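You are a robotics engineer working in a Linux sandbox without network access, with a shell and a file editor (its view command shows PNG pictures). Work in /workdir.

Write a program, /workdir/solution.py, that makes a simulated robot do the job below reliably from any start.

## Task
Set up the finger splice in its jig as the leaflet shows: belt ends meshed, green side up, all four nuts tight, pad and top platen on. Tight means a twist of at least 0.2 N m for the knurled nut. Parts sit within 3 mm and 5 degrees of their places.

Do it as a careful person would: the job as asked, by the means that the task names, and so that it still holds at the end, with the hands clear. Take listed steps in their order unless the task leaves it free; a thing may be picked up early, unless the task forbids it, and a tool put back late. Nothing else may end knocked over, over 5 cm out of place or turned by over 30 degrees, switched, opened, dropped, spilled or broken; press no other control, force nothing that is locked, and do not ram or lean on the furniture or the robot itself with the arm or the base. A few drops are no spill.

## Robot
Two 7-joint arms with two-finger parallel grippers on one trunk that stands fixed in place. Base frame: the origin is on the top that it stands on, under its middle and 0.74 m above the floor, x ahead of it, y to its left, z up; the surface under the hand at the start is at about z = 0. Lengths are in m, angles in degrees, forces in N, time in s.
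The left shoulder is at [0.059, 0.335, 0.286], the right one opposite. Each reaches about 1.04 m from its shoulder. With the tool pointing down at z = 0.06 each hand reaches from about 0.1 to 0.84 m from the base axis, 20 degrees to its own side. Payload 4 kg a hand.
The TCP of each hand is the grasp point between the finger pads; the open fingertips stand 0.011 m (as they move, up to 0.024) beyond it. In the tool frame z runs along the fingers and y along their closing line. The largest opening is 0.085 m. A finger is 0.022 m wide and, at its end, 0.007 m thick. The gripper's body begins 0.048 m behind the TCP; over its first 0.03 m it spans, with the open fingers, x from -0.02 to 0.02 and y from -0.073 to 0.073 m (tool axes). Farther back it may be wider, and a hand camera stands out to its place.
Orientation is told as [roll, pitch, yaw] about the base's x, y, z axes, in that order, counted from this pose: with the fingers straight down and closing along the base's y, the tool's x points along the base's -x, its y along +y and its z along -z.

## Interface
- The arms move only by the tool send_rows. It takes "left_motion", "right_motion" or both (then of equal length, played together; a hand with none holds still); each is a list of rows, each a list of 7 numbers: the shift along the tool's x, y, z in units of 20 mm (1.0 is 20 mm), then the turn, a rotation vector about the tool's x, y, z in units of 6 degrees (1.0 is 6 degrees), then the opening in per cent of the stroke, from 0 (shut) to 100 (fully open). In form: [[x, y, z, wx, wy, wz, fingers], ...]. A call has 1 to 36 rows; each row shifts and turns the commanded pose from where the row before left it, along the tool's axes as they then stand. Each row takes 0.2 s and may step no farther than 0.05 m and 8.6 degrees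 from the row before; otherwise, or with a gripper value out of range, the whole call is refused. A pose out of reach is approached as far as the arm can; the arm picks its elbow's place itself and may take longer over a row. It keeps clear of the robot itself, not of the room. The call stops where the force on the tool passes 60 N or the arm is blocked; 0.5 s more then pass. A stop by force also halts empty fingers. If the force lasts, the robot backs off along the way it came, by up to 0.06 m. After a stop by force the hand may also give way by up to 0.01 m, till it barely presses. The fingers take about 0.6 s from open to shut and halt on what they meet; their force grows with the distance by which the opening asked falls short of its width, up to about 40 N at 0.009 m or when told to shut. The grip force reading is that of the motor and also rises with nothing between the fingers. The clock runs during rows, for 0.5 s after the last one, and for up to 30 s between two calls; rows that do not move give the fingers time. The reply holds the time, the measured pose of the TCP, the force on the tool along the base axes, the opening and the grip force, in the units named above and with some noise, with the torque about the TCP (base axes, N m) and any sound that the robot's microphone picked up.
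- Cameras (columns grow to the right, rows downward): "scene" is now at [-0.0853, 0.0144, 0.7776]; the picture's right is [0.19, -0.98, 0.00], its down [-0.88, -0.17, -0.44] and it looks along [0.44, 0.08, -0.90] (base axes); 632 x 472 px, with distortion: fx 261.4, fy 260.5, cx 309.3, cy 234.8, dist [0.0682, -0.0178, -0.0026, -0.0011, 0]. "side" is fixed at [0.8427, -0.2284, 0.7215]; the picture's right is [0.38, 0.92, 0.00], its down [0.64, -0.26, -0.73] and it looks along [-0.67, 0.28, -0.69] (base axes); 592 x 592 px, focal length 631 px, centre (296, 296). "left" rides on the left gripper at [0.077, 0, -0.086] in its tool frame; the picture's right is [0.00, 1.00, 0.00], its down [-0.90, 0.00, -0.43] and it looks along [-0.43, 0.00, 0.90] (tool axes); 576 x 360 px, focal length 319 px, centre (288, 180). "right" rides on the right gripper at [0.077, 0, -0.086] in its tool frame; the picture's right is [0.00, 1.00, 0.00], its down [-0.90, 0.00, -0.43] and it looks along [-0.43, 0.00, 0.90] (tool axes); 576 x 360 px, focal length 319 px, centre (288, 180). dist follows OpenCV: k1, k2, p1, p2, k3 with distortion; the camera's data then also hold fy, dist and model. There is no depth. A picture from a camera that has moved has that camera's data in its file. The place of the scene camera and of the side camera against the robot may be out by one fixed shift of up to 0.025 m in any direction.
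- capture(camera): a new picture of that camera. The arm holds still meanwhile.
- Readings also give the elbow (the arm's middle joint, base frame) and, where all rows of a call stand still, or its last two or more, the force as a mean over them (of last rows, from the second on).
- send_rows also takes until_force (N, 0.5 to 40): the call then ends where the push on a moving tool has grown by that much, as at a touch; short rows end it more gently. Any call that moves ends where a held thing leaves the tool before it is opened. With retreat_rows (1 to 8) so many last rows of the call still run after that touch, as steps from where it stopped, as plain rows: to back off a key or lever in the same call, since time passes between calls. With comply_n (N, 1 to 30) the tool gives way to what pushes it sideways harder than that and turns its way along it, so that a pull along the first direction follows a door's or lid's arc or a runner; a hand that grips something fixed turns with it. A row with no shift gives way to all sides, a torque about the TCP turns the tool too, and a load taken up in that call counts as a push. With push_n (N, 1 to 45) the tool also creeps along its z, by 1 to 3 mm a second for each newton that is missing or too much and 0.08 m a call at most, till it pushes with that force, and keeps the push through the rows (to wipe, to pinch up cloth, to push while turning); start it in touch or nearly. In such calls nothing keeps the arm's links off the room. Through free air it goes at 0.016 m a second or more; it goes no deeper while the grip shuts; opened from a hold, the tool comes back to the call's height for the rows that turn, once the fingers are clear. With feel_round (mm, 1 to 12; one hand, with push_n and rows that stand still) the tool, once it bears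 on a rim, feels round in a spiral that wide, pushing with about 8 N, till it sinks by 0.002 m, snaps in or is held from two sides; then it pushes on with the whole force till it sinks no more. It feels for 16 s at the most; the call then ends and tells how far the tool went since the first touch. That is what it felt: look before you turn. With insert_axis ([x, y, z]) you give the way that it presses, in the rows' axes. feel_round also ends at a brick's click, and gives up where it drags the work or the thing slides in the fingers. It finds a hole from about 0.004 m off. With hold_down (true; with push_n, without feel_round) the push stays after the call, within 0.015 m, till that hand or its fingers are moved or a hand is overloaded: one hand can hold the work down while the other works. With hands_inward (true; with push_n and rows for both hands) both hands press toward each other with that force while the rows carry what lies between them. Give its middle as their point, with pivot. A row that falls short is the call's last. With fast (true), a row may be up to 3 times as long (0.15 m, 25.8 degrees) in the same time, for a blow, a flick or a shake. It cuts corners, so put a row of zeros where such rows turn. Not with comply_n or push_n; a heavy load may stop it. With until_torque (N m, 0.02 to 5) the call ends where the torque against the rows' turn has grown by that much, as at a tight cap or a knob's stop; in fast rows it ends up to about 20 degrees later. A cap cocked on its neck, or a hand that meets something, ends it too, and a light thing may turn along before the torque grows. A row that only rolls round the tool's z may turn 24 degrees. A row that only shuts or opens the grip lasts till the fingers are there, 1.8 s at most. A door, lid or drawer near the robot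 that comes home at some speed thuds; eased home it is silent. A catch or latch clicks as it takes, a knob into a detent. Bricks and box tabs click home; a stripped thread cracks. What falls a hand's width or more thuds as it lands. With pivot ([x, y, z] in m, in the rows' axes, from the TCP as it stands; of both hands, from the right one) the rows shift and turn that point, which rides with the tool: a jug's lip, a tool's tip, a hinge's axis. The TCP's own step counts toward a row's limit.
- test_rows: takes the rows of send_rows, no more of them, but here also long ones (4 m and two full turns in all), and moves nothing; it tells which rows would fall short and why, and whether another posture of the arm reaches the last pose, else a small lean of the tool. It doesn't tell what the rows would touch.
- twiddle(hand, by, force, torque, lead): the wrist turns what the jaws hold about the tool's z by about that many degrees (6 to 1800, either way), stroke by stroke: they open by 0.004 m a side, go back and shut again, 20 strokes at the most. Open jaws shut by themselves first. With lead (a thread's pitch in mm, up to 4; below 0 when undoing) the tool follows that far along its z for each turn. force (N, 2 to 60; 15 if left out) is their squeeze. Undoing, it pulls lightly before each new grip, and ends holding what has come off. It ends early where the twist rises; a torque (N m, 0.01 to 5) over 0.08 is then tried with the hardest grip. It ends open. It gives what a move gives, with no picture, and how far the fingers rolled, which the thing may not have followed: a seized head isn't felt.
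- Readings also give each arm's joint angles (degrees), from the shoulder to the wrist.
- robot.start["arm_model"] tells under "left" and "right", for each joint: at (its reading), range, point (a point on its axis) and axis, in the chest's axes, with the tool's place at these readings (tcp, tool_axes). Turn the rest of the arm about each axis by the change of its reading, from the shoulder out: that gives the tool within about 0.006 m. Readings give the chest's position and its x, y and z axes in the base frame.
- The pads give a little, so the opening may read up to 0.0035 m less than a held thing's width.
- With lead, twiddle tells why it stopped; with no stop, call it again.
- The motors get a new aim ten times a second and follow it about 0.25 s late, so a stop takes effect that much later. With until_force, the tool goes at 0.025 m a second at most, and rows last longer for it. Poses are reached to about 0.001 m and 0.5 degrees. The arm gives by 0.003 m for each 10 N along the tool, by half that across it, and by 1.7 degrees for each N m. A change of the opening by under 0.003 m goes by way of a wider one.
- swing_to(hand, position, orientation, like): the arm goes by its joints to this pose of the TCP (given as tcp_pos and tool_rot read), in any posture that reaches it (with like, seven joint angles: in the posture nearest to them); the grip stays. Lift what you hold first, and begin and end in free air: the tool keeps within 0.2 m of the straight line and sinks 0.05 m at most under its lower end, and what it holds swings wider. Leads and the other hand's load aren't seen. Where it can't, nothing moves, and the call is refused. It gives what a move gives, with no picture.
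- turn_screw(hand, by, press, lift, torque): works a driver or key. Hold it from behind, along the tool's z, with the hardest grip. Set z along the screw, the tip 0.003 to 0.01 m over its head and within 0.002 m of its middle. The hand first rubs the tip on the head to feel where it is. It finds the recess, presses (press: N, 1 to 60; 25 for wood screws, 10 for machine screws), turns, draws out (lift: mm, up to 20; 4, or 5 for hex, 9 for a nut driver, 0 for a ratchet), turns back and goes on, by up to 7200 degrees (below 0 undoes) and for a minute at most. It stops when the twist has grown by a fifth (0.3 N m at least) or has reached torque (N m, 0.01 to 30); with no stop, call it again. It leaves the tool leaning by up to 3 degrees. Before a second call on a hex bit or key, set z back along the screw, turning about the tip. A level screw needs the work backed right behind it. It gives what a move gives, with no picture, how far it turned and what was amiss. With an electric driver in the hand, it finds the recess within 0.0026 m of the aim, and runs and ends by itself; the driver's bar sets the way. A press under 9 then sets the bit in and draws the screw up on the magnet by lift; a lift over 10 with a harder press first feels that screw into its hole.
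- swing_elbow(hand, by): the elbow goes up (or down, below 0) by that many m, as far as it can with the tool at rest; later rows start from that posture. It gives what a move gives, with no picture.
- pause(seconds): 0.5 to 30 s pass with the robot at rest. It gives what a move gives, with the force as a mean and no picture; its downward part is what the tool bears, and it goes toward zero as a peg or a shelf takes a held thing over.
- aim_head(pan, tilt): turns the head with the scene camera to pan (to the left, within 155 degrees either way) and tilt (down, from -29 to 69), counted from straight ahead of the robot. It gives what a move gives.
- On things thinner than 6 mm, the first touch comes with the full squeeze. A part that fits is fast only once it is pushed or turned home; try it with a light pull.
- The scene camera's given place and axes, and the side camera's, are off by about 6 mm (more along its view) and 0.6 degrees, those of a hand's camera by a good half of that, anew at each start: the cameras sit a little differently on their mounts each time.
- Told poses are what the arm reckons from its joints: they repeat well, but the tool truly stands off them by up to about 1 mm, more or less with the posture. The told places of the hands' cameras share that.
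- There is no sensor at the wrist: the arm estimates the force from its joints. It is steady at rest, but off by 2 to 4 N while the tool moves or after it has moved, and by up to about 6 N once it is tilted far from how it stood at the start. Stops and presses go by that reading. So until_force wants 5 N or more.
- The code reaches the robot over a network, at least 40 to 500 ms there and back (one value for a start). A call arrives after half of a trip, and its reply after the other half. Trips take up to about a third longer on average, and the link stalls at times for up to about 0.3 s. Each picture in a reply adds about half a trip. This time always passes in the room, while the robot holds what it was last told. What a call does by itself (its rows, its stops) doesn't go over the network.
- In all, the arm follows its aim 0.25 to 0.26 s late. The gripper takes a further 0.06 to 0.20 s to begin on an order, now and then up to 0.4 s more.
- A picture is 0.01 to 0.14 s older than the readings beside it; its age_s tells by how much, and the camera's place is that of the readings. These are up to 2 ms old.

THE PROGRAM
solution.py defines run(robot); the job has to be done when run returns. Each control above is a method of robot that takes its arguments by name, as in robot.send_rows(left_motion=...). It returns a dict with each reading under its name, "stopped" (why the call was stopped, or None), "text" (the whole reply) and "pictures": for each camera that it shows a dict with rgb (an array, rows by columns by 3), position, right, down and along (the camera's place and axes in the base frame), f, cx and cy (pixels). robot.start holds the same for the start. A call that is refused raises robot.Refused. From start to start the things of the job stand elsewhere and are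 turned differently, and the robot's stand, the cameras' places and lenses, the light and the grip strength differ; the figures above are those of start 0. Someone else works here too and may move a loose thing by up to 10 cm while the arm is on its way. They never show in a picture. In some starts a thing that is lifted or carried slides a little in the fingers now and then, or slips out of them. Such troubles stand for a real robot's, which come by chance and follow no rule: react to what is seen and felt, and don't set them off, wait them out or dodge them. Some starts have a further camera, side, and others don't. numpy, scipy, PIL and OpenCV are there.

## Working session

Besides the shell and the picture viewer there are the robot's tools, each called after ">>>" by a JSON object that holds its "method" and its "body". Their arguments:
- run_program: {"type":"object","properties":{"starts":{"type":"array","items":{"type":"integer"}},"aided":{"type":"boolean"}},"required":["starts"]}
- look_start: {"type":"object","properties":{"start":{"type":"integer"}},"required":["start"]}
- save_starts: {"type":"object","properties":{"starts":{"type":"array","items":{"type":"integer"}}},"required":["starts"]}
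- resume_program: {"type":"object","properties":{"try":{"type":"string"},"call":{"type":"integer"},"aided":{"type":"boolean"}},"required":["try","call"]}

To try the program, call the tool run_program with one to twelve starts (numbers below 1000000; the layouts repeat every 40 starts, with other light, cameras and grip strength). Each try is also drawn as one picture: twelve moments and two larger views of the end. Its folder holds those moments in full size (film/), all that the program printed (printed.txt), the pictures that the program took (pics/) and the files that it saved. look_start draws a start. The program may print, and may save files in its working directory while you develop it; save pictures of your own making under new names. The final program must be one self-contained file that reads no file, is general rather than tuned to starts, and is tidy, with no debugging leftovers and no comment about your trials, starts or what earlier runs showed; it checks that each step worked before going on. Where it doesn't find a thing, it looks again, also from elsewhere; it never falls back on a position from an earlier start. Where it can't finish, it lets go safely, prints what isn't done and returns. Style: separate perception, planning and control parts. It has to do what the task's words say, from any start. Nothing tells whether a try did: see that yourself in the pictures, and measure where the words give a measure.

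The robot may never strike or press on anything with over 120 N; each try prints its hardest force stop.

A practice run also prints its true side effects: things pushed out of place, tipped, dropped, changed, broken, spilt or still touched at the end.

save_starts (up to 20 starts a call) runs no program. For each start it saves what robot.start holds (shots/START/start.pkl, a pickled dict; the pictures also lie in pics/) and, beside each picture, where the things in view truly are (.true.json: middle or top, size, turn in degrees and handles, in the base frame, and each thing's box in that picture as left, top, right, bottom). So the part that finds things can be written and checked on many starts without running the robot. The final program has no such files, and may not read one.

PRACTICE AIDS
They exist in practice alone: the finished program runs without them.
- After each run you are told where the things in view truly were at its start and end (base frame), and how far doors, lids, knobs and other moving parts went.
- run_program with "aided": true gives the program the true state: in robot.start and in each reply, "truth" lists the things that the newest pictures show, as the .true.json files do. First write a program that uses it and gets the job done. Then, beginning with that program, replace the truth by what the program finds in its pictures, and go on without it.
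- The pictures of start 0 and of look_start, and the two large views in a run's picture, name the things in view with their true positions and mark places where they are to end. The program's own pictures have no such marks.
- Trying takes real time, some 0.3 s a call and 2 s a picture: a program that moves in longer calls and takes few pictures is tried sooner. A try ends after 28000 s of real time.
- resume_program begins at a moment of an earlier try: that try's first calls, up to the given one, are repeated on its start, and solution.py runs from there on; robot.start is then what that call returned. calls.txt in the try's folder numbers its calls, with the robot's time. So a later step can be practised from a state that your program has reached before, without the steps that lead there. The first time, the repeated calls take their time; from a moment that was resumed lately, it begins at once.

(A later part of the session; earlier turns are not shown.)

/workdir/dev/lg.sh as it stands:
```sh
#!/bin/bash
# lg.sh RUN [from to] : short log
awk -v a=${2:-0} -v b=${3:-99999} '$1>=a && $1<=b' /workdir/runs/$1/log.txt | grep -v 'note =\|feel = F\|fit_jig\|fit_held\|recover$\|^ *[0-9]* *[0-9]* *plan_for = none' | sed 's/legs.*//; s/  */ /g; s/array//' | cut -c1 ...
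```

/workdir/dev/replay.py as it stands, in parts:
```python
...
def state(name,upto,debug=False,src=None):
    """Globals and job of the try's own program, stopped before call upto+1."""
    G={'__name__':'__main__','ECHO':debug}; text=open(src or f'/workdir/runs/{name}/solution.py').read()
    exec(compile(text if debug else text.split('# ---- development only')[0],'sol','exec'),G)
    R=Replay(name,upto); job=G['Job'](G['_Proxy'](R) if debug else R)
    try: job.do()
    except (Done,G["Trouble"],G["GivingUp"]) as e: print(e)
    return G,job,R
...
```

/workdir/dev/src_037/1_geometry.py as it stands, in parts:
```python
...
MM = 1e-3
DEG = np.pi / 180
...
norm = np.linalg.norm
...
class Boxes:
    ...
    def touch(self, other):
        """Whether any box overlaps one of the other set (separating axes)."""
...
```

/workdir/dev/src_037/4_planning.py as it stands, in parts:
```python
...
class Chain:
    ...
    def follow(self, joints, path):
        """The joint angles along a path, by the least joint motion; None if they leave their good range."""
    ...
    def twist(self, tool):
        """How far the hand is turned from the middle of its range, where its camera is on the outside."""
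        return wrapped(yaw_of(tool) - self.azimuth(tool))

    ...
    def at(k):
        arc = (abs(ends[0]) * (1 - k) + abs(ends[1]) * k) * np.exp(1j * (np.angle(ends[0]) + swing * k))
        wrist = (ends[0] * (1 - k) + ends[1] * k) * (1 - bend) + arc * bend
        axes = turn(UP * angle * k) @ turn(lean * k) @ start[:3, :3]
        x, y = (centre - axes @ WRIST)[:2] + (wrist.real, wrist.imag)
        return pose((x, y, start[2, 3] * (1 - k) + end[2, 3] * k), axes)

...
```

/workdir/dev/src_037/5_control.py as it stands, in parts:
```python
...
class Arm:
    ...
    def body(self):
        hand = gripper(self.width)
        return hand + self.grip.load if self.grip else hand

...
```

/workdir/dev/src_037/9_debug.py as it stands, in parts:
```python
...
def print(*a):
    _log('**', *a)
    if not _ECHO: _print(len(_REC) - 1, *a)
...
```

>>> {"method": "run_program", "body": {"starts": [20,26,29,32,35,11,34,15,24,1037,14,17]}}

```text
start 20: the program ran to its end; ended at 1678 s after 711 calls; force stops 0; side effects: none; picture: runs/037_start20/film.png
truly, at the start (base frame, m): lower platen middle [0.381, -0.275, 0.005], turned 30.0 degrees; fingered belt end middle [0.168, 0.22, 0.017], turned -90.0 degrees; fingered belt end middle [0.242, 0.22, 0.017], turned -90.0 degrees; clamp bar middle [0.399, 0.239, 0.005], turned -113.0 degrees; clamp bar middle [0.315, -0.552, 0.005], turned -112.0 degrees; silicone pad middle [0.29, -0.38, 0.015], turned -90.0 degrees; top platen middle [0.051, -0.181, 0.019], turned -17.0 degrees; knurled nut middle [0.289, 0.391, 0.008], turned -57.0 degrees; knurled nut middle [0.071, 0.147, 0.008], turned 43.0 degrees; knurled nut middle [0.309, -0.184, 0.008], turned 103.0 degrees; knurled nut middle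 [0.294, -0.275, 0.008], turned 129.0 degrees; leaflet middle [0.547, -0.048, 0.133], turned -93.0 degrees
truly, at the end (base frame, m): lower platen middle [0.22, -0.07, 0.015], turned 90.0 degrees; fingered belt end middle [0.22, -0.13, 0.022], turned 90.0 degrees; fingered belt end middle [0.22, -0.009, 0.022], turned -90.0 degrees; clamp bar middle [0.22, -0.148, 0.03], turned -91.0 degrees; clamp bar middle [0.22, 0.008, 0.03], turned -90.0 degrees; silicone pad middle [0.22, -0.071, 0.027], turned -90.0 degrees; top platen middle [0.22, -0.07, 0.049], turned -90.0 degrees; knurled nut middle [0.255, -0.148, 0.043], turned 130.0 degrees; knurled nut middle [0.185, -0.148, 0.043], turned 143.0 degrees; knurled nut middle [0.185, 0.008, 0.043], turned -146.0 degrees; knurled nut middle [0.255, 0.008, 0.043], turned -98.0 degrees
711 The splice is set up.

start 26: the program ran to its end; ended at 731 s after 407 calls; force stops 0; side effects: none; picture: runs/037_start26/film.png
truly, at the start (base frame, m): lower platen middle [0.192, -0.01, 0.005], turned 120.0 degrees; fingered belt end middle [0.268, 0.37, 0.017], turned -90.0 degrees; fingered belt end middle [0.342, 0.37, 0.017], turned -90.0 degrees; clamp bar middle [0.138, 0.126, 0.005], turned 44.0 degrees; clamp bar middle [0.43, -0.053, 0.005], turned -172.0 degrees; silicone pad middle [0.39, -0.23, 0.015], turned -90.0 degrees; top platen middle [0.296, -0.446, 0.019], turned 45.0 degrees; knurled nut middle [0.407, 0.498, 0.008], turned 48.0 degrees; knurled nut middle [0.318, 0.542, 0.008], turned 57.0 degrees; knurled nut middle [0.384, -0.146, 0.008], turned -162.0 degrees; knurled nut middle [0.267, -0.294, 0.008], turned -94.0 degrees; leaflet middle [0.642, 0.1, 0.133], turned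 -89.0 degrees
truly, at the end (base frame, m): lower platen middle [0.32, 0.08, 0.015], turned -90.0 degrees; fingered belt end middle [0.32, 0.02, 0.023], turned 90.0 degrees; fingered belt end middle [0.32, 0.141, 0.023], turned -90.0 degrees; clamp bar middle [0.32, 0.158, 0.03], turned 90.0 degrees; clamp bar middle [0.321, 0.002, 0.03], turned 90.0 degrees; silicone pad middle [0.39, -0.23, 0.015], turned -90.0 degrees; top platen middle [0.296, -0.446, 0.019], turned 45.0 degrees; knurled nut middle [0.407, 0.498, 0.008], turned 48.0 degrees; knurled nut middle [0.355, 0.158, 0.043], turned 141.0 degrees; knurled nut middle [0.285, 0.158, 0.043], turned 61.0 degrees; knurled nut middle [0.267, -0.294, 0.008], turned -94.0 degrees
177 Trying again: the nut slipped out of the right hand.
212 Trying again: the nut slipped out of the right hand.
274 Trying again: the wrist has no room to turn the nut.
282 Trying again: the wrist has no room to turn the nut.
291 Trying again: the wrist has no room to turn the nut.
304 Trying again: the wrist has no room to turn the nut.
313 Trying again: the wrist has no room to turn the nut.
324 Trying again: the wrist has no room to turn the nut.
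332 Trying again: the wrist has no room to turn the nut.
340 Trying again: the wrist has no room to turn the nut.
348 Trying again: the wrist has no room to turn the nut.
356 Trying again: the wrist has no room to turn the nut.
364 Trying again: the wrist has no room to turn the nut.
373 Trying again: the wrist has no room to turn the nut.
381 Trying again: the wrist has no room to turn the nut.
393 Trying again: the wrist has no room to turn the nut.
401 Trying again: the wrist has no room to turn the nut.
407 Stopped, as the nut could not be put in its place. Not done: nut not in place, nut not in place, pad not in place, top platen not in place, nut not tight, nut not tight.

start 29: the program ran to its end; ended at 1061 s after 486 calls; force stops 0; side effects: none; picture: runs/037_start29/film.png
truly, at the start (base frame, m): lower platen middle [0.298, -0.448, 0.005], turned -72.0 degrees; fingered belt end middle [0.268, 0.32, 0.017], turned -90.0 degrees; fingered belt end middle [0.342, 0.32, 0.017], turned -90.0 degrees; clamp bar middle [0.473, 0.187, 0.005], turned -121.0 degrees; clamp bar middle [0.415, -0.392, 0.005], turned -177.0 degrees; silicone pad middle [0.39, -0.28, 0.015], turned -90.0 degrees; top platen middle [0.146, -0.229, 0.019], turned 57.0 degrees; knurled nut middle [0.437, 0.492, 0.008], turned 141.0 degrees; knurled nut middle [0.429, 0.09, 0.008], turned -6.0 degrees; knurled nut middle [0.418, 0.006, 0.008], turned -42.0 degrees; knurled nut middle [0.218, 0.045, 0.008], turned 106.0 degrees; leaflet middle [0.642, 0.035, 0.133], turned -89.0 degrees
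truly, at the end (base frame, m): lower platen middle [0.32, 0.03, 0.015], turned -90.0 degrees; fingered belt end middle [0.32, 0.091, 0.022], turned -90.0 degrees; fingered belt end middle [0.32, -0.029, 0.023], turned 90.0 degrees; clamp bar middle [0.32, 0.109, 0.03], turned -90.0 degrees; clamp bar middle [0.321, -0.049, 0.03], turned -90.0 degrees; silicone pad middle [0.39, -0.28, 0.015], turned -90.0 degrees; top platen middle [0.146, -0.229, 0.019], turned 57.0 degrees; knurled nut middle [0.355, -0.048, 0.043], turned -146.0 degrees; knurled nut middle [0.285, 0.108, 0.043], turned 155.0 degrees; knurled nut middle [0.285, -0.048, 0.043], turned -180.0 degrees; knurled nut middle [0.355, 0.108, 0.043], turned -144.0 degrees
360 Trying again: the wrist has no room to turn the nut.
368 Trying again: the wrist has no room to turn the nut.
376 Trying again: the wrist has no room to turn the nut.
384 Trying again: the wrist has no room to turn the nut.
392 Trying again: the wrist has no room to turn the nut.
400 Trying again: the wrist has no room to turn the nut.
409 Trying again: the wrist has no room to turn the nut.
417 Trying again: the wrist has no room to turn the nut.
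425 Trying again: the wrist has no room to turn the nut.
436 Trying again: the wrist has no room to turn the nut.
444 Trying again: the wrist has no room to turn the nut.
452 Trying again: the wrist has no room to turn the nut.
464 Trying again: the wrist has no room to turn the nut.
472 Trying again: the wrist has no room to turn the nut.
480 Trying again: the wrist has no room to turn the nut.
486 Stopped, as the nut could not be put in its place. Not done: pad not in place, top platen not in place, nut not tight, nut not tight.

start 32: the program ran to its end; ended at 762 s after 384 calls; force stops 0; side effects: none; picture: runs/037_start32/film.png
truly, at the start (base frame, m): lower platen middle [0.2, -0.211, 0.005], turned -70.0 degrees; fingered belt end middle [0.268, 0.22, 0.017], turned -90.0 degrees; fingered belt end middle [0.342, 0.22, 0.017], turned -90.0 degrees; clamp bar middle [0.419, 0.134, 0.005], turned 138.0 degrees; clamp bar middle [0.211, -0.428, 0.005], turned 173.0 degrees; silicone pad middle [0.39, -0.38, 0.015], turned -90.0 degrees; top platen middle [0.322, -0.278, 0.019], turned 92.0 degrees; knurled nut middle [0.417, 0.03, 0.008], turned -80.0 degrees; knurled nut middle [0.206, 0.417, 0.008], turned 74.0 degrees; knurled nut middle [0.421, -0.301, 0.008], turned -86.0 degrees; knurled nut middle [0.421, -0.022, 0.008], turned 167.0 degrees; leaflet middle [0.604, 0.042, 0.133], turned -90.0 degrees
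truly, at the end (base frame, m): lower platen middle [0.32, -0.07, 0.015], turned -90.0 degrees; fingered belt end middle [0.32, -0.13, 0.023], turned 90.0 degrees; fingered belt end middle [0.32, -0.009, 0.022], turned -90.0 degrees; clamp bar middle [0.32, 0.008, 0.03], turned 89.0 degrees; clamp bar middle [0.32, -0.149, 0.03], turned -90.0 degrees; silicone pad middle [0.39, -0.38, 0.015], turned -90.0 degrees; top platen middle [0.322, -0.278, 0.019], turned 92.0 degrees; knurled nut middle [0.285, 0.008, 0.043], turned -11.0 degrees; knurled nut middle [0.206, 0.417, 0.008], turned 74.0 degrees; knurled nut middle [0.421, -0.301, 0.008], turned -86.0 degrees; knurled nut middle [0.355, 0.008, 0.043], turned -61.0 degrees
216 Trying again: the nut is not between the fingers.
262 Trying again: the wrist has no room to turn the nut.
270 Trying again: the wrist has no room to turn the nut.
278 Trying again: the wrist has no room to turn the nut.
288 Trying again: the wrist has no room to turn the nut.
296 Trying again: the wrist has no room to turn the nut.
305 Trying again: the wrist has no room to turn the nut.
316 Trying again: the wrist has no room to turn the nut.
324 Trying again: the wrist has no room to turn the nut.
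332 Trying again: the wrist has no room to turn the nut.
341 Trying again: the wrist has no room to turn the nut.
349 Trying again: the wrist has no room to turn the nut.
357 Trying again: the wrist has no room to turn the nut.
367 Trying again: the wrist has no room to turn the nut.
378 Trying again: the wrist has no room to turn the nut.
384 Stopped, as the nut could not be put in its place. Not done: nut not in place, nut not in place, pad not in place, top platen not in place, nut not tight, nut not tight.

start 35: the program ran to its end; ended at 991 s after 429 calls; force stops 0; side effects: none; picture: runs/037_start35/film.png
truly, at the start (base frame, m): lower platen middle [0.437, -0.017, 0.005], turned 126.0 degrees; fingered belt end middle [0.268, 0.32, 0.017], turned -90.0 degrees; fingered belt end middle [0.342, 0.32, 0.017], turned -90.0 degrees; clamp bar middle [0.418, 0.465, 0.005], turned -172.0 degrees; clamp bar middle [0.319, -0.472, 0.005], turned -96.0 degrees; silicone pad middle [0.39, -0.28, 0.015], turned -90.0 degrees; top platen middle [0.281, -0.194, 0.019], turned -38.0 degrees; knurled nut middle [0.139, 0.143, 0.008], turned -142.0 degrees; knurled nut middle [0.324, 0.46, 0.008], turned 65.0 degrees; knurled nut middle [0.077, -0.166, 0.008], turned -175.0 degrees; knurled nut middle [0.239, -0.037, 0.008], turned -144.0 degrees; leaflet middle [0.608, 0.035, 0.133], turned -90.0 degrees
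truly, at the end (base frame, m): lower platen middle [0.32, 0.03, 0.015], turned -90.0 degrees; fingered belt end middle [0.32, -0.03, 0.022], turned 90.0 degrees; fingered belt end middle [0.32, 0.091, 0.022], turned -90.0 degrees; clamp bar middle [0.32, -0.048, 0.03], turned 90.0 degrees; clamp bar middle [0.32, 0.108, 0.03], turned -91.0 degrees; silicone pad middle [0.32, 0.03, 0.027], turned -90.0 degrees; top platen middle [0.32, 0.03, 0.049], turned -90.0 degrees; knurled nut middle [0.355, -0.048, 0.043], turned -55.0 degrees; knurled nut middle [0.355, 0.108, 0.043], turned 103.0 degrees; knurled nut middle [0.285, -0.048, 0.043], turned -66.0 degrees; knurled nut middle [0.285, 0.108, 0.043], turned -35.0 degrees
429 The splice is set up.

start 11: the program ran to its end; ended at 1438 s after 676 calls; force stops 0; side effects: none; picture: runs/037_start11/film.png
truly, at the start (base frame, m): lower platen middle [0.496, -0.585, 0.005], turned -133.0 degrees; fingered belt end middle [0.268, 0.17, 0.017], turned -90.0 degrees; fingered belt end middle [0.342, 0.17, 0.017], turned -90.0 degrees; clamp bar middle [0.441, 0.236, 0.005], turned 129.0 degrees; clamp bar middle [0.314, -0.531, 0.005], turned -123.0 degrees; silicone pad middle [0.39, -0.43, 0.015], turned -90.0 degrees; top platen middle [0.135, -0.126, 0.019], turned -91.0 degrees; knurled nut middle [0.441, 0.093, 0.008], turned 2.0 degrees; knurled nut middle [0.207, 0.073, 0.008], turned 140.0 degrees; knurled nut middle [0.218, -0.5, 0.008], turned -142.0 degrees; knurled nut middle [0.197, -0.326, 0.008], turned -32.0 degrees; leaflet middle [0.617, -0.222, 0.133], turned -79.0 degrees
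truly, at the end (base frame, m): lower platen middle [0.32, -0.12, 0.015], turned -90.0 degrees; fingered belt end middle [0.32, -0.059, 0.022], turned -90.0 degrees; fingered belt end middle [0.32, -0.18, 0.022], turned 90.0 degrees; clamp bar middle [0.32, -0.199, 0.03], turned 90.0 degrees; clamp bar middle [0.32, -0.043, 0.03], turned -90.0 degrees; silicone pad middle [0.32, -0.12, 0.027], turned -90.0 degrees; top platen middle [0.32, -0.12, 0.049], turned -90.0 degrees; knurled nut middle [0.285, -0.198, 0.043], turned 101.0 degrees; knurled nut middle [0.285, -0.042, 0.043], turned -107.0 degrees; knurled nut middle [0.355, -0.198, 0.043], turned -113.0 degrees; knurled nut middle [0.355, -0.042, 0.043], turned 104.0 degrees
676 The splice is set up.

start 34: the program ran to its end; ended at 684 s after 346 calls; force stops 0; side effects: none; picture: runs/037_start34/film.png
truly, at the start (base frame, m): lower platen middle [0.528, -0.542, 0.005], turned -169.0 degrees; fingered belt end middle [0.268, 0.17, 0.017], turned -90.0 degrees; fingered belt end middle [0.342, 0.17, 0.017], turned -90.0 degrees; clamp bar middle [0.311, 0.351, 0.005], turned -104.0 degrees; clamp bar middle [0.275, -0.36, 0.005], turned 99.0 degrees; silicone pad middle [0.39, -0.43, 0.015], turned -90.0 degrees; top platen middle [0.223, -0.465, 0.019], turned -70.0 degrees; knurled nut middle [0.444, -0.082, 0.008], turned 145.0 degrees; knurled nut middle [0.162, 0.156, 0.008], turned 85.0 degrees; knurled nut middle [0.351, -0.519, 0.008], turned 28.0 degrees; knurled nut middle [0.43, -0.221, 0.008], turned 132.0 degrees; leaflet middle [0.611, -0.214, 0.133], turned -90.0 degrees
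truly, at the end (base frame, m): lower platen middle [0.32, -0.12, 0.015], turned -90.0 degrees; fingered belt end middle [0.32, -0.059, 0.023], turned -90.0 degrees; fingered belt end middle [0.32, -0.18, 0.023], turned 90.0 degrees; clamp bar middle [0.32, -0.042, 0.03], turned -90.0 degrees; clamp bar middle [0.32, -0.198, 0.03], turned 90.0 degrees; silicone pad middle [0.39, -0.43, 0.015], turned -90.0 degrees; top platen middle [0.223, -0.465, 0.019], turned -70.0 degrees; knurled nut middle [0.355, -0.042, 0.043], turned -18.0 degrees; knurled nut middle [0.162, 0.156, 0.008], turned 85.0 degrees; knurled nut middle [0.351, -0.519, 0.008], turned 28.0 degrees; knurled nut middle [0.285, -0.042, 0.043], turned -61.0 degrees
231 Trying again: the wrist has no room to turn the nut.
238 Trying again: the wrist has no room to turn the nut.
245 Trying again: the wrist has no room to turn the nut.
252 Trying again: the wrist has no room to turn the nut.
260 Trying again: the wrist has no room to turn the nut.
267 Trying again: the wrist has no room to turn the nut.
274 Trying again: the wrist has no room to turn the nut.
283 Trying again: the wrist has no room to turn the nut.
290 Trying again: the wrist has no room to turn the nut.
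297 Trying again: the wrist has no room to turn the nut.
304 Trying again: the wrist has no room to turn the nut.
311 Trying again: the wrist has no room to turn the nut.
320 Trying again: the wrist has no room to turn the nut.
327 Trying again: the wrist has no room to turn the nut.
340 Trying again: the wrist has no room to turn the nut.
346 Stopped, as the nut could not be put in its place. Not done: nut not in place, nut not in place, pad not in place, top platen not in place, nut not tight, nut not tight.

start 15: the program ran to its end; ended at 757 s after 391 calls; force stops 0; side effects: none; picture: runs/037_start15/film.png
truly, at the start (base frame, m): lower platen middle [0.149, -0.22, 0.005], turned 156.0 degrees; fingered belt end middle [0.268, 0.32, 0.017], turned -90.0 degrees; fingered belt end middle [0.342, 0.32, 0.017], turned -90.0 degrees; clamp bar middle [0.295, 0.217, 0.005], turned 76.0 degrees; clamp bar middle [0.257, -0.261, 0.005], turned -48.0 degrees; silicone pad middle [0.39, -0.28, 0.015], turned -90.0 degrees; top platen middle [0.4, -0.404, 0.019], turned -33.0 degrees; knurled nut middle [0.448, 0.536, 0.008], turned -62.0 degrees; knurled nut middle [0.454, 0.438, 0.008], turned 88.0 degrees; knurled nut middle [0.478, -0.256, 0.008], turned 54.0 degrees; knurled nut middle [0.289, -0.163, 0.008], turned 5.0 degrees; leaflet middle [0.548, 0.016, 0.133], turned -105.0 degrees
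truly, at the end (base frame, m): lower platen middle [0.32, 0.03, 0.015], turned -90.0 degrees; fingered belt end middle [0.32, -0.03, 0.023], turned 90.0 degrees; fingered belt end middle [0.32, 0.091, 0.023], turned -90.0 degrees; clamp bar middle [0.321, 0.107, 0.03], turned 90.0 degrees; clamp bar middle [0.32, -0.049, 0.03], turned 90.0 degrees; silicone pad middle [0.39, -0.28, 0.015], turned -90.0 degrees; top platen middle [0.4, -0.404, 0.019], turned -33.0 degrees; knurled nut middle [0.448, 0.536, 0.008], turned -62.0 degrees; knurled nut middle [0.355, 0.108, 0.043], turned 162.0 degrees; knurled nut middle [0.478, -0.256, 0.008], turned 54.0 degrees; knurled nut middle [0.285, 0.108, 0.043], turned -156.0 degrees
44 Trying again: the lower platen is not between the fingers.
86 Trying again: the belt end slipped out of the left hand.
270 Trying again: the wrist has no room to turn the nut.
278 Trying again: the wrist has no room to turn the nut.
286 Trying again: the wrist has no room to turn the nut.
294 Trying again: the wrist has no room to turn the nut.
304 Trying again: the wrist has no room to turn the nut.
313 Trying again: the wrist has no room to turn the nut.
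321 Trying again: the wrist has no room to turn the nut.
329 Trying again: the wrist has no room to turn the nut.
337 Trying again: the wrist has no room to turn the nut.
345 Trying again: the wrist has no room to turn the nut.
353 Trying again: the wrist has no room to turn the nut.
361 Trying again: the wrist has no room to turn the nut.
369 Trying again: the wrist has no room to turn the nut.
377 Trying again: the wrist has no room to turn the nut.
385 Trying again: the wrist has no room to turn the nut.
391 Stopped, as the nut could not be put in its place. Not done: nut not in place, nut not in place, pad not in place, top platen not in place, nut not tight, nut not tight.

start 24: the program ran to its end; ended at 1675 s after 723 calls; force stops 0; side effects: none; picture: runs/037_start24/film.png
truly, at the start (base frame, m): lower platen middle [0.193, -0.27, 0.005], turned 67.0 degrees; fingered belt end middle [0.268, 0.22, 0.017], turned -90.0 degrees; fingered belt end middle [0.342, 0.22, 0.017], turned -90.0 degrees; clamp bar middle [0.46, 0.403, 0.005], turned -20.0 degrees; clamp bar middle [0.218, -0.523, 0.005], turned 141.0 degrees; silicone pad middle [0.39, -0.38, 0.015], turned -90.0 degrees; top platen middle [0.436, -0.11, 0.019], turned 12.0 degrees; knurled nut middle [0.088, 0.047, 0.008], turned -115.0 degrees; knurled nut middle [0.524, 0.254, 0.008], turned 158.0 degrees; knurled nut middle [0.217, -0.118, 0.008], turned 122.0 degrees; knurled nut middle [0.447, -0.518, 0.008], turned 163.0 degrees; leaflet middle [0.606, -0.122, 0.133], turned -87.0 degrees
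truly, at the end (base frame, m): lower platen middle [0.32, -0.07, 0.015], turned 90.0 degrees; fingered belt end middle [0.32, -0.13, 0.022], turned 90.0 degrees; fingered belt end middle [0.32, -0.009, 0.022], turned -90.0 degrees; clamp bar middle [0.321, 0.007, 0.03], turned -90.0 degrees; clamp bar middle [0.321, -0.147, 0.03], turned -90.0 degrees; silicone pad middle [0.32, -0.07, 0.027], turned -90.0 degrees; top platen middle [0.32, -0.07, 0.049], turned -90.0 degrees; knurled nut middle [0.355, -0.148, 0.043], turned 13.0 degrees; knurled nut middle [0.285, -0.148, 0.043], turned -147.0 degrees; knurled nut middle [0.285, 0.008, 0.043], turned -82.0 degrees; knurled nut middle [0.355, 0.008, 0.043], turned -22.0 degrees
723 The splice is set up.

start 1037: the program ran to its end; ended at 1082 s after 475 calls; force stops 0; side effects: none; picture: runs/037_start1037/film.png
truly, at the start (base frame, m): lower platen middle [0.362, 0.056, 0.005], turned 85.0 degrees; fingered belt end middle [0.87, 0.082, 0.017], turned 180.0 degrees; fingered belt end middle [0.87, 0.008, 0.017], turned 180.0 degrees; clamp bar middle [0.541, 0.183, 0.005], turned 38.0 degrees; clamp bar middle [0.369, 0.181, 0.005], turned -167.0 degrees; silicone pad middle [0.27, -0.04, 0.015], turned 180.0 degrees; top platen middle [0.549, -0.107, 0.019], turned 103.0 degrees; knurled nut middle [1.012, 0.115, 0.008], turned -113.0 degrees; knurled nut middle [0.657, -0.097, 0.008], turned 116.0 degrees; knurled nut middle [0.333, -0.086, 0.008], turned 115.0 degrees; knurled nut middle [0.12, -0.017, 0.008], turned 56.0 degrees; leaflet middle [0.598, -0.303, 0.133], turned -179.0 degrees
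truly, at the end (base frame, m): lower platen middle [0.58, 0.029, 0.015], turned 0.0 degrees; fingered belt end middle [0.641, 0.03, 0.022], turned -180.0 degrees; fingered belt end middle [0.52, 0.03, 0.022], turned 0.0 degrees; clamp bar middle [0.503, 0.03, 0.03], turned 0.0 degrees; clamp bar middle [0.658, 0.03, 0.03], turned 180.0 degrees; silicone pad middle [0.58, 0.03, 0.027], turned 180.0 degrees; top platen middle [0.58, 0.029, 0.049], turned 0.0 degrees; knurled nut middle [0.502, -0.005, 0.043], turned -130.0 degrees; knurled nut middle [0.502, 0.065, 0.043], turned -74.0 degrees; knurled nut middle [0.658, 0.065, 0.043], turned -64.0 degrees; knurled nut middle [0.658, -0.005, 0.043], turned 124.0 degrees
475 The splice is set up.

start 14: the program ran to its end; ended at 1255 s after 529 calls; force stops 0; side effects: none; picture: runs/037_start14/film.png
truly, at the start (base frame, m): lower platen middle [0.204, -0.174, 0.005], turned 22.0 degrees; fingered belt end middle [0.218, 0.47, 0.017], turned -90.0 degrees; fingered belt end middle [0.292, 0.47, 0.017], turned -90.0 degrees; clamp bar middle [0.252, 0.607, 0.005], turned 94.0 degrees; clamp bar middle [0.264, -0.012, 0.005], turned 70.0 degrees; silicone pad middle [0.34, -0.13, 0.015], turned -90.0 degrees; top platen middle [0.422, -0.042, 0.019], turned -81.0 degrees; knurled nut middle [0.436, 0.232, 0.008], turned -96.0 degrees; knurled nut middle [0.347, -0.206, 0.008], turned -78.0 degrees; knurled nut middle [0.04, -0.208, 0.008], turned -33.0 degrees; leaflet middle [0.578, 0.229, 0.133], turned -93.0 degrees
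truly, at the end (base frame, m): lower platen middle [0.27, 0.18, 0.015], turned 90.0 degrees; fingered belt end middle [0.27, 0.12, 0.022], turned 90.0 degrees; fingered belt end middle [0.27, 0.241, 0.022], turned -90.0 degrees; clamp bar middle [0.271, 0.101, 0.03], turned 90.0 degrees; clamp bar middle [0.271, 0.258, 0.03], turned 90.0 degrees; silicone pad middle [0.27, 0.179, 0.027], turned -90.0 degrees; top platen middle [0.27, 0.18, 0.049], turned 90.0 degrees; knurled nut middle [0.235, 0.102, 0.043], turned -25.0 degrees; knurled nut middle [0.305, 0.258, 0.043], turned -38.0 degrees; knurled nut middle [0.235, 0.258, 0.043], turned 127.0 degrees; knurled nut middle [0.305, 0.102, 0.043], turned -49.0 degrees
317 Trying again: the nut is not between the fingers.
529 The splice is set up.

start 17: the program ran to its end; ended at 1166 s after 550 calls; force stops 0; side effects: none; picture: runs/037_start17/film.png
truly, at the start (base frame, m): lower platen middle [0.344, -0.024, 0.005], turned 53.0 degrees; fingered belt end middle [0.168, 0.27, 0.017], turned -90.0 degrees; fingered belt end middle [0.242, 0.27, 0.017], turned -90.0 degrees; clamp bar middle [0.131, 0.414, 0.005], turned -89.0 degrees; clamp bar middle [0.064, -0.198, 0.005], turned 101.0 degrees; silicone pad middle [0.29, -0.33, 0.015], turned -90.0 degrees; top platen middle [0.348, -0.175, 0.019], turned -113.0 degrees; knurled nut middle [0.092, 0.048, 0.008], turned -141.0 degrees; knurled nut middle [0.361, 0.161, 0.008], turned -160.0 degrees; knurled nut middle [0.25, -0.41, 0.008], turned 27.0 degrees; knurled nut middle [0.194, -0.421, 0.008], turned -34.0 degrees; leaflet middle [0.531, -0.102, 0.133], turned -95.0 degrees
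truly, at the end (base frame, m): lower platen middle [0.22, -0.02, 0.015], turned 90.0 degrees; fingered belt end middle [0.22, -0.079, 0.022], turned 90.0 degrees; fingered belt end middle [0.22, 0.041, 0.022], turned -90.0 degrees; clamp bar middle [0.22, -0.097, 0.03], turned 90.0 degrees; clamp bar middle [0.22, 0.058, 0.03], turned 90.0 degrees; silicone pad middle [0.22, -0.02, 0.027], turned -90.0 degrees; top platen middle [0.22, -0.02, 0.049], turned -90.0 degrees; knurled nut middle [0.255, -0.098, 0.043], turned -61.0 degrees; knurled nut middle [0.185, 0.058, 0.043], turned -62.0 degrees; knurled nut middle [0.255, 0.058, 0.043], turned 152.0 degrees; knurled nut middle [0.185, -0.098, 0.043], turned 109.0 degrees
124 Trying again: the clamp bar is not between the fingers.
550 The splice is set up.
```

```bash
cd /workdir/dev; cat replay.py; ./lg.sh 037_start34 215 240 170; grep -n "def trail" -A32 src/4_planning.py; grep -n "def twist" -B1 -A10 src/4_planning.py; grep -n "def orbit" -A10 src/*.py
```

```text
"""python3 replay.py TRY : runs the current sources on the recorded replies of a try."""
import sys,glob,pickle,re,cv2,numpy as np
class Done(BaseException): pass
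def load(name):
    d=f'/workdir/runs/{name}'; rec=pickle.load(open(d+'/rec.pkl','rb'))
    files=sorted(glob.glob(d+'/pics/*.png'),key=lambda f:int(re.search(r'/(\d+)_\w+\.png',f).group(1)))
    first=[f for f in files if '/000_' in f]; rest=[f for f in files if '/000_' not in f]
    for n,(c,k,r) in enumerate(rec):
        if isinstance(r,dict):
            for cam,p in r.get('pictures',{}).items():
                p['file']=d+f'/pics/000_{cam}.png' if n==0 else rest.pop(0); assert cam in p['file']
    return rec
def with_rgb(r):
    r=dict(r); r['pictures']={c:dict(p,rgb=cv2.imread(p['file'])[:,:,::-1].copy()) for c,p in r.get('pictures',{}).items()}; return r
class Replay:
    replay=True
    class Refused(Exception): pass
    def __init__(s,name,upto=10**9): s.rec=load(name); s.start=with_rgb(s.rec[0][2]); s.n=0; s.upto=upto
    def __getattr__(s,name):
        def call(**k):
            s.n+=1
            if s.n>=len(s.rec) or s.n>s.upto or s.rec[s.n][0]!=name: raise Done(f'replay ends at {s.n}: {name}')
            r=s.rec[s.n][2]
            if isinstance(r,str): raise s.Refused(r)
            return with_rgb(r)
        return call
def state(name,upto,debug=False,src=None):
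    """Globals and job of the try's own program, stopped before call upto+1."""
    G={'__name__':'__main__','ECHO':debug}; text=open(src or f'/workdir/runs/{name}/solution.py').read()
    exec(compile(text if debug else text.split('# ---- development only')[0],'sol','exec'),G)
    R=Replay(name,upto); job=G['Job'](G['_Proxy'](R) if debug else R)
    try: job.do()
    except (Done,G["Trouble"],G["GivingUp"]) as e: print(e)
    return G,job,R
if __name__=='__main__':
    state(sys.argv[1],int(sys.argv[2]) if sys.argv[2:] else 10**9,True,'/workdir/solution.py')
218 419 feel = True [-0.3 -0.4 3.9]
220 429 feel = True [ 0. 0. -5.9]
220 429 start_nut = True [ 0.4 -0.3 4. ]
222 431 best_fit = [ 0.1 -0. 1.9 0. 0. 0. ] 0.96 46
222 431 nut_on = (3.86, 2.1)
225 494 > twiddle ['fingers rolled: 790.0', 'strokes: 5']
225 494 twiddle = False 1044 [355.5 -41.6 66.6]
226 494 best_fit = [ 0. -0.1 -0.3 0. -0. -0. ] 0.98 47
226 494 nut_on = (1.74, 4.3)
228 526 > twiddle ['fingers rolled: 337.0', 'strokes: 3']
228 526 twiddle = False 337 [355.7 -42.3 64.9]
229 526 best_fit = [ 0.1 -0.1 -1.2 0. 0. 0. ] 0.98 47
229 526 nut_on = (0.83, -3.4)
229 526 tighten [ 78. -35.]
230 526 best_fit = [ 0.1 -0.1 -1.2 0. 0. 0. ] 0.96 46
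230 526 nut_on = (0.85, -3.3)
231 529 ** Trying again: the wrist has no room to turn the nut.
233 533 work_on ===== nut real 624
234 533 best_fit = [ 0. -0. -1.1 0. -0. -0. ] 0.9 43
234 533 nut_on = (0.9, -3.2)
237 538 best_fit = [ 0.1 -0. -1.2 0. 0. 0. ] 0.96 46
237 538 nut_on = (0.84, -3.3)
237 538 tighten [ 78. -35.]
238 538 best_fit = [ 0.1 -0.1 -1.1 0. 0. 0. ] 0.94 45
238 538 nut_on = (0.87, -3.3)
238 538 ** Trying again: the wrist has no room to turn the nut.
240 542 work_on ===== nut real 633
281:    def trail(self, joints, path, body, solid):
282-        """The joint angles at the end of a path, or None if the arm cannot go it with that body."""
283-        if body.at(*path).touch(solid):
284-            return None
285-        trail = self.chain.follow(joints, path)
286-        if trail is None or sum(map(self.chain.links, trail[::-3]), Boxes()).touch(self.leaflet):
287-            return None
288-        return trail[-1]
289-
290-    def detours(self, start, end):
291-        """Yields the poses to pass between start and end: none, above them, or beside one of them."""
292-        yield []
293-        for height in (0.2, 0.36):
294-            yield [self.chain.raised(frame, height) for frame in (start, end) if frame[2, 3] < height]
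295-        sides = [shifted(frame, (x, y, 0.05)) for frame in (start, end) for x, y in circle(0.16, 8)]
296-        sides.sort(key=lambda side: gap(start, side)[0] + gap(side, end)[0])
297-        yield from ([side] for side in sides if self.chain.strain(side) < 0.5)
298-
299-    def routes(self, joints, start, end, body):
300-        """Yields legs from start to end, the plainest first, with the joint angles at their end."""
301-        chain = self.chain
302-        solid = self.solid if body.at(start, end).touch(self.wide) else self.wide
303-        for stops, bend, other_way in itertools.product(self.detours(start, end), (1, 0), (False, True)):
304-            legs = []
305-            for first, last in zip([start] + stops, stops + [end]):
306-                angle = wrapped(yaw_of(last) - yaw_of(first))
307-                if abs(angle) > 20 * DEG:
308-                    angle = (chain.twist(last) - chain.twist(first)
309-                             + wrapped(chain.azimuth(last) - chain.azimuth(first)))
310-                    angle -= other_way * np.copysign(2 * np.pi, angle)
311-                legs.append(sweep(first, last, chain.shoulder, angle, bend))
312-            reached = self.trail(joints, sum(legs, []), body, solid)
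313-            if reached is not None:
74-
75:    def twist(self, tool):
76-        """How far the hand is turned from the middle of its range, where its camera is on the outside."""
77-        return wrapped(yaw_of(tool) - self.azimuth(tool))
78-
79-    def upright(self, point, twist):
80-        """The pose of the tool pointing down at a point, with that twist."""
81-        tool = pose(point, POINTING_DOWN)
82-        return pose(point, turn(UP * (twist - self.twist(tool))) @ POINTING_DOWN)
83-
84-
85-def sweep(start, end, centre, angle, bend):
src/4_planning.py:106:def orbit(tool, axis_frame, angle, pitch=0.0):
src/4_planning.py-107-    """Poses that carry the tool round a frame's z axis by angle, rising by pitch for each turn."""
src/4_planning.py-108-    count = int(abs(angle) / (8.2 * DEG)) + 1
src/4_planning.py-109-    local = inverse(axis_frame) @ tool
src/4_planning.py-110-    return [axis_frame @ level_pose(0, 0, pitch * a / (2 * np.pi), a) @ local
src/4_planning.py-111-            for a in angle * np.arange(1, count + 1) / count]
src/4_planning.py-112-
src/4_planning.py-113-
src/4_planning.py-114-def above(frame):
src/4_planning.py-115-    """A part's pose, lifted to where it is carried."""
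src/4_planning.py-116-    return shifted(frame, UP * (max(CARRY_HEIGHT - frame[2, 3], 35 * MM) + 50 * MM * np.sin(slope_of(frame))))
```

```bash
cd /workdir/dev; sed -n 1,84p src/4_planning.py; sed -n 255,282p src/4_planning.py; python3 - <<'E'
import replay,numpy as np
np.set_printoptions(precision=1,suppress=True,linewidth=200)
for run,n in(('037_start34',230),('037_start34',238),('037_start32',262),('037_start29',360),('037_start15',270),('037_start26',274)):
    G,job,R=replay.state(run,n)
    arm=[a for a in job.arms if not a.parked][0]; w=job.world; DEG=G['DEG']; MM=G['MM']
    seat=min(w.seats[5:9],key=lambda s:np.linalg.norm((w.jig@s.pose-arm.tool)[:2,3])); stud=w.jig@seat.pose
    space=job.planner.space(arm); S=G['STROKE']
    print(run,n,arm.side,'twist',arm.chain.twist(arm.tool)/DEG,'width',arm.width,'joints',arm.joints/DEG,'tool in jig',(G['inverse'](w.jig)@arm.tool)[:3,3]/MM,[c[0] for c in R.rec[n-1:n+3]])
    for bias in(8,28,-22,-52):
        angle=S/2+bias*DEG-arm.chain.twist(arm.tool); back=G['orbit'](arm.tool,stud,angle); path=back+G['orbit'](back[-1],stud,-S)
        B=arm.body.at(*path)
        print('  ',bias,round(angle/DEG),'touch',B.touch(space.solid),'here',arm.body.at(arm.tool).touch(space.solid),'built',B.touch(w.built),'leaflet',B.touch(w.leaflet_solid),'follow',arm.chain.follow(arm.joints,path) is not None)
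E
```

```text
# ======================================================================================================
# Planning
# ======================================================================================================

CARRY_HEIGHT = 70 * MM              # of a part's foot; clears all that lies on the bench or in the jig
RELEASE_PLAY = 4 * MM


class Chain:
    """An arm's joints, and the way in which they follow a path of the tool."""

    def __init__(self, model, chest):
        self.zero, self.limits = np.radians(model['at']), np.radians(model['range'])
        self.points = apply(chest, model['point'])
        axes = np.array(model['axis']) @ chest[:3, :3].T
        self.axes = axes / norm(axes, axis=1)[:, None]
        self.tool = chest @ pose(model['tcp'], np.transpose(model['tool_axes']))
        self.shoulder = np.append(self.points[0, :2], self.points[1, 2])
        self.column = Boxes.post(*self.shoulder[:2], 47 * MM, self.shoulder[2] + 50 * MM)
        aside = level_pose(*self.shoulder[:2], 0, np.sign(self.shoulder[1]) * 65 * DEG)
        self.parked = aside @ level_pose(0.45, 0, 0.33, np.pi) @ pose(axes=POINTING_DOWN)
        upper, lower = norm(np.diff(self.points[[1, 3, 5]], axis=0), axis=1)
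        bends = np.array([self.limits[3, 1] - 1 * DEG, 14 * DEG])
        self.near, self.far = np.sqrt(upper ** 2 + lower ** 2 + 2 * upper * lower * np.cos(bends))

    def forward(self, joints):
        """The tool's pose, and each joint's point and axis."""
        spin, shift, points, axes = np.eye(3), np.zeros(3), [], []
        for point, axis, angle in zip(self.points, self.axes, joints - self.zero):
            points.append(spin @ point + shift)
            axes.append(spin @ axis)
            spin = spin @ turn(axis * angle)
            shift = points[-1] - spin @ point
        return pose(shift, spin) @ self.tool, np.array(points), np.array(axes)

    def follow(self, joints, path):
        """The joint angles along a path, by the least joint motion; None if they leave their good range."""
        margins = np.array([4, 4, 55, 0.5, 55, 3, 6]) * DEG
        low = np.minimum(self.limits[:, 0] + margins, joints - 0.2 * DEG)
        high = np.maximum(self.limits[:, 1] - margins, joints + 0.2 * DEG)
        trail = []
        for target in path:
            for _ in range(2):
                tool, points, axes = self.forward(joints)
                error = np.append(target[:3, 3] - tool[:3, 3], turn_vector(target[:3, :3] @ tool[:3, :3].T))
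                rates = np.hstack([np.cross(axes, tool[:3, 3] - points), axes])
                step = rates @ np.linalg.solve(rates.T @ rates + 1e-6 * np.eye(6), error)
                joints = joints + step
            if abs(step).max() > 0.1 or (joints < low).any() or (joints > high).any():
                return None
            trail.append(joints)
        return trail

    def links(self, joints):
        shoulder, elbow, wrist = self.forward(joints)[1][[1, 3, 5]]
        return Boxes.rod(shoulder, elbow, 0.048) + Boxes.rod(elbow, wrist, 0.045)

    def strain(self, *tools):
        """A cost that grows toward the ends of the arm's reach, and is infinite beyond them."""
        spans = [norm(apply(tool, WRIST) - self.shoulder) for tool in tools]
        spare = min(min(spans) - self.near, self.far - max(spans))
        return 0.8 * max(0.0, 1 - spare / 0.04) if spare > 0 else np.inf

    def raised(self, tool, height):
        """A tool pose lifted to a height, and drawn in as far as it must be to stay in reach."""
        tool = shifted(tool, UP * max(0.0, height - tool[2, 3]))
        *outward, rise = apply(tool, WRIST) - self.shoulder
        share = min(1.0, np.sqrt((self.far - 0.04) ** 2 - rise ** 2) / norm(outward))
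        return shifted(tool, np.append(outward, 0) * (share - 1))

    def azimuth(self, tool):
        x, y, _ = apply(tool, WRIST) - self.shoulder
        return np.arctan2(y, x)

    def twist(self, tool):
        """How far the hand is turned from the middle of its range, where its camera is on the outside."""
        return wrapped(yaw_of(tool) - self.azimuth(tool))

    def upright(self, point, twist):
        """The pose of the tool pointing down at a point, with that twist."""
        tool = pose(point, POINTING_DOWN)
        return pose(point, turn(UP * (twist - self.twist(tool))) @ POINTING_DOWN)


@dataclass(eq=False)
class Plan:
    """How an arm takes a part to a goal."""
    arm: object
    part: Part
    grip: Grip
    goal: np.ndarray                # the part's pose there
    seated: bool                    # whether the goal is its seat, or a stop on the bench
    approach: list                  # legs, each a list of tool poses
    path: list                      # all tool poses of the plan


class Space:
    """The room in which one arm moves, while the other is parked."""

    def __init__(self, world, arm, other, slack):
        self.world, self.arm, self.chain = world, arm, arm.chain
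        far_arm = other.chain
        self.leaflet = world.leaflet_solid.grown(4 * MM - slack)
        robot = (TRUNK + self.chain.column + far_arm.column + gripper(FULL_OPENING).at(far_arm.parked)
                 + Boxes.rod(far_arm.shoulder + 0.1 * UP, apply(far_arm.parked, WRIST), 0.05))
        upright = self.leaflet + robot.grown(4 * MM - slack)
        built = world.built.grown(-1 * MM - slack / 4) + BENCH.grown(-3 * MM - slack)
        self.solid = upright + built
        self.wide = upright.grown(14 * MM) + built

    def trail(self, joints, path, body, solid):
        """The joint angles at the end of a path, or None if the arm cannot go it with that body."""
replay ends at 231: swing_elbow
037_start34 230 left twist 179.24690149678517 width 0.0384 joints [ 21.   52.2 -52.   97.8  48.9  55.6 140.1] tool in jig [ 78.1 -35.4  64.9] ['capture', 'capture', 'swing_elbow', 'send_rows']
   8 -107 touch False here False built False leaflet False follow False
   28 -87 touch False here False built False leaflet False follow False
   -22 -137 touch False here False built False leaflet False follow False
   -52 -167 touch False here False built False leaflet False follow False
Trying again: the wrist has no room to turn the nut.
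Trying again: the wrist has no room to turn the nut.
replay ends at 239: send_rows
037_start34 238 left twist 179.25192774597173 width 0.0384 joints [ 36.1  42.3 -24.   98.6  23.1  44.2 161. ] tool in jig [ 78.8 -34.7  65.3] ['capture', 'capture', 'send_rows', 'send_rows']
   8 -107 touch False here False built False leaflet False follow False
   28 -87 touch False here False built False leaflet False follow False
   -22 -137 touch False here False built False leaflet False follow False
   -52 -167 touch False here False built False leaflet False follow False
Trying again: the nut is not between the fingers.
Trying again: the wrist has no room to turn the nut.
replay ends at 263: send_rows
037_start32 262 left twist 156.8582881100016 width 0.0384 joints [ 26.   41.  -32.5 106.2  32.1  42.3 174.3] tool in jig [ 78.4 -34.1  65.1] ['capture', 'swing_elbow', 'send_rows', 'send_rows']
   8 -84 touch False here False built False leaflet False follow False
   28 -64 touch False here False built False leaflet False follow False
   -22 -114 touch False here False built False leaflet False follow False
   -52 -144 touch False here False built False leaflet False follow False
Trying again: the wrist has no room to turn the nut.
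replay ends at 361: send_rows
037_start29 360 left twist 167.23424400066492 width 0.0384 joints [ 34.3  43.8 -28.5  97.5  28.   45.8 169.1] tool in jig [-78.  -35.3  64.7] ['capture', 'swing_elbow', 'send_rows', 'send_rows']
   8 -95 touch False here False built False leaflet False follow False
   28 -75 touch False here False built False leaflet False follow False
   -22 -125 touch False here False built False leaflet False follow False
   -52 -155 touch False here False built False leaflet False follow False
Trying again: the lower platen is not between the fingers.
Trying again: the belt end slipped out of the left hand.
Trying again: the wrist has no room to turn the nut.
replay ends at 271: send_rows
037_start15 270 left twist 157.65009205133006 width 0.0384 joints [ 11.8  36.1 -35.4 118.9  35.8  36.  167.6] tool in jig [ 78.  -34.9  65.7] ['capture', 'swing_elbow', 'send_rows', 'send_rows']
   8 -85 touch False here False built False leaflet False follow False
   28 -65 touch False here False built False leaflet False follow False
   -22 -115 touch False here False built False leaflet False follow False
   -52 -145 touch False here False built False leaflet False follow False
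Trying again: the nut slipped out of the right hand.
Trying again: the nut slipped out of the right hand.
Trying again: the wrist has no room to turn the nut.
replay ends at 275: send_rows
037_start26 274 left twist 175.13472268201926 width 0.0388 joints [ 18.4  29.7 -15.4 124.4  16.2  27.7 168.7] tool in jig [ 77.5 -35.4  65.5] ['send_rows', 'swing_elbow', 'send_rows', 'send_rows']
   8 -103 touch False here False built False leaflet False follow False
   28 -83 touch False here False built False leaflet False follow False
   -22 -133 touch False here False built False leaflet False follow False
   -52 -163 touch False here False built False leaflet False follow False
```

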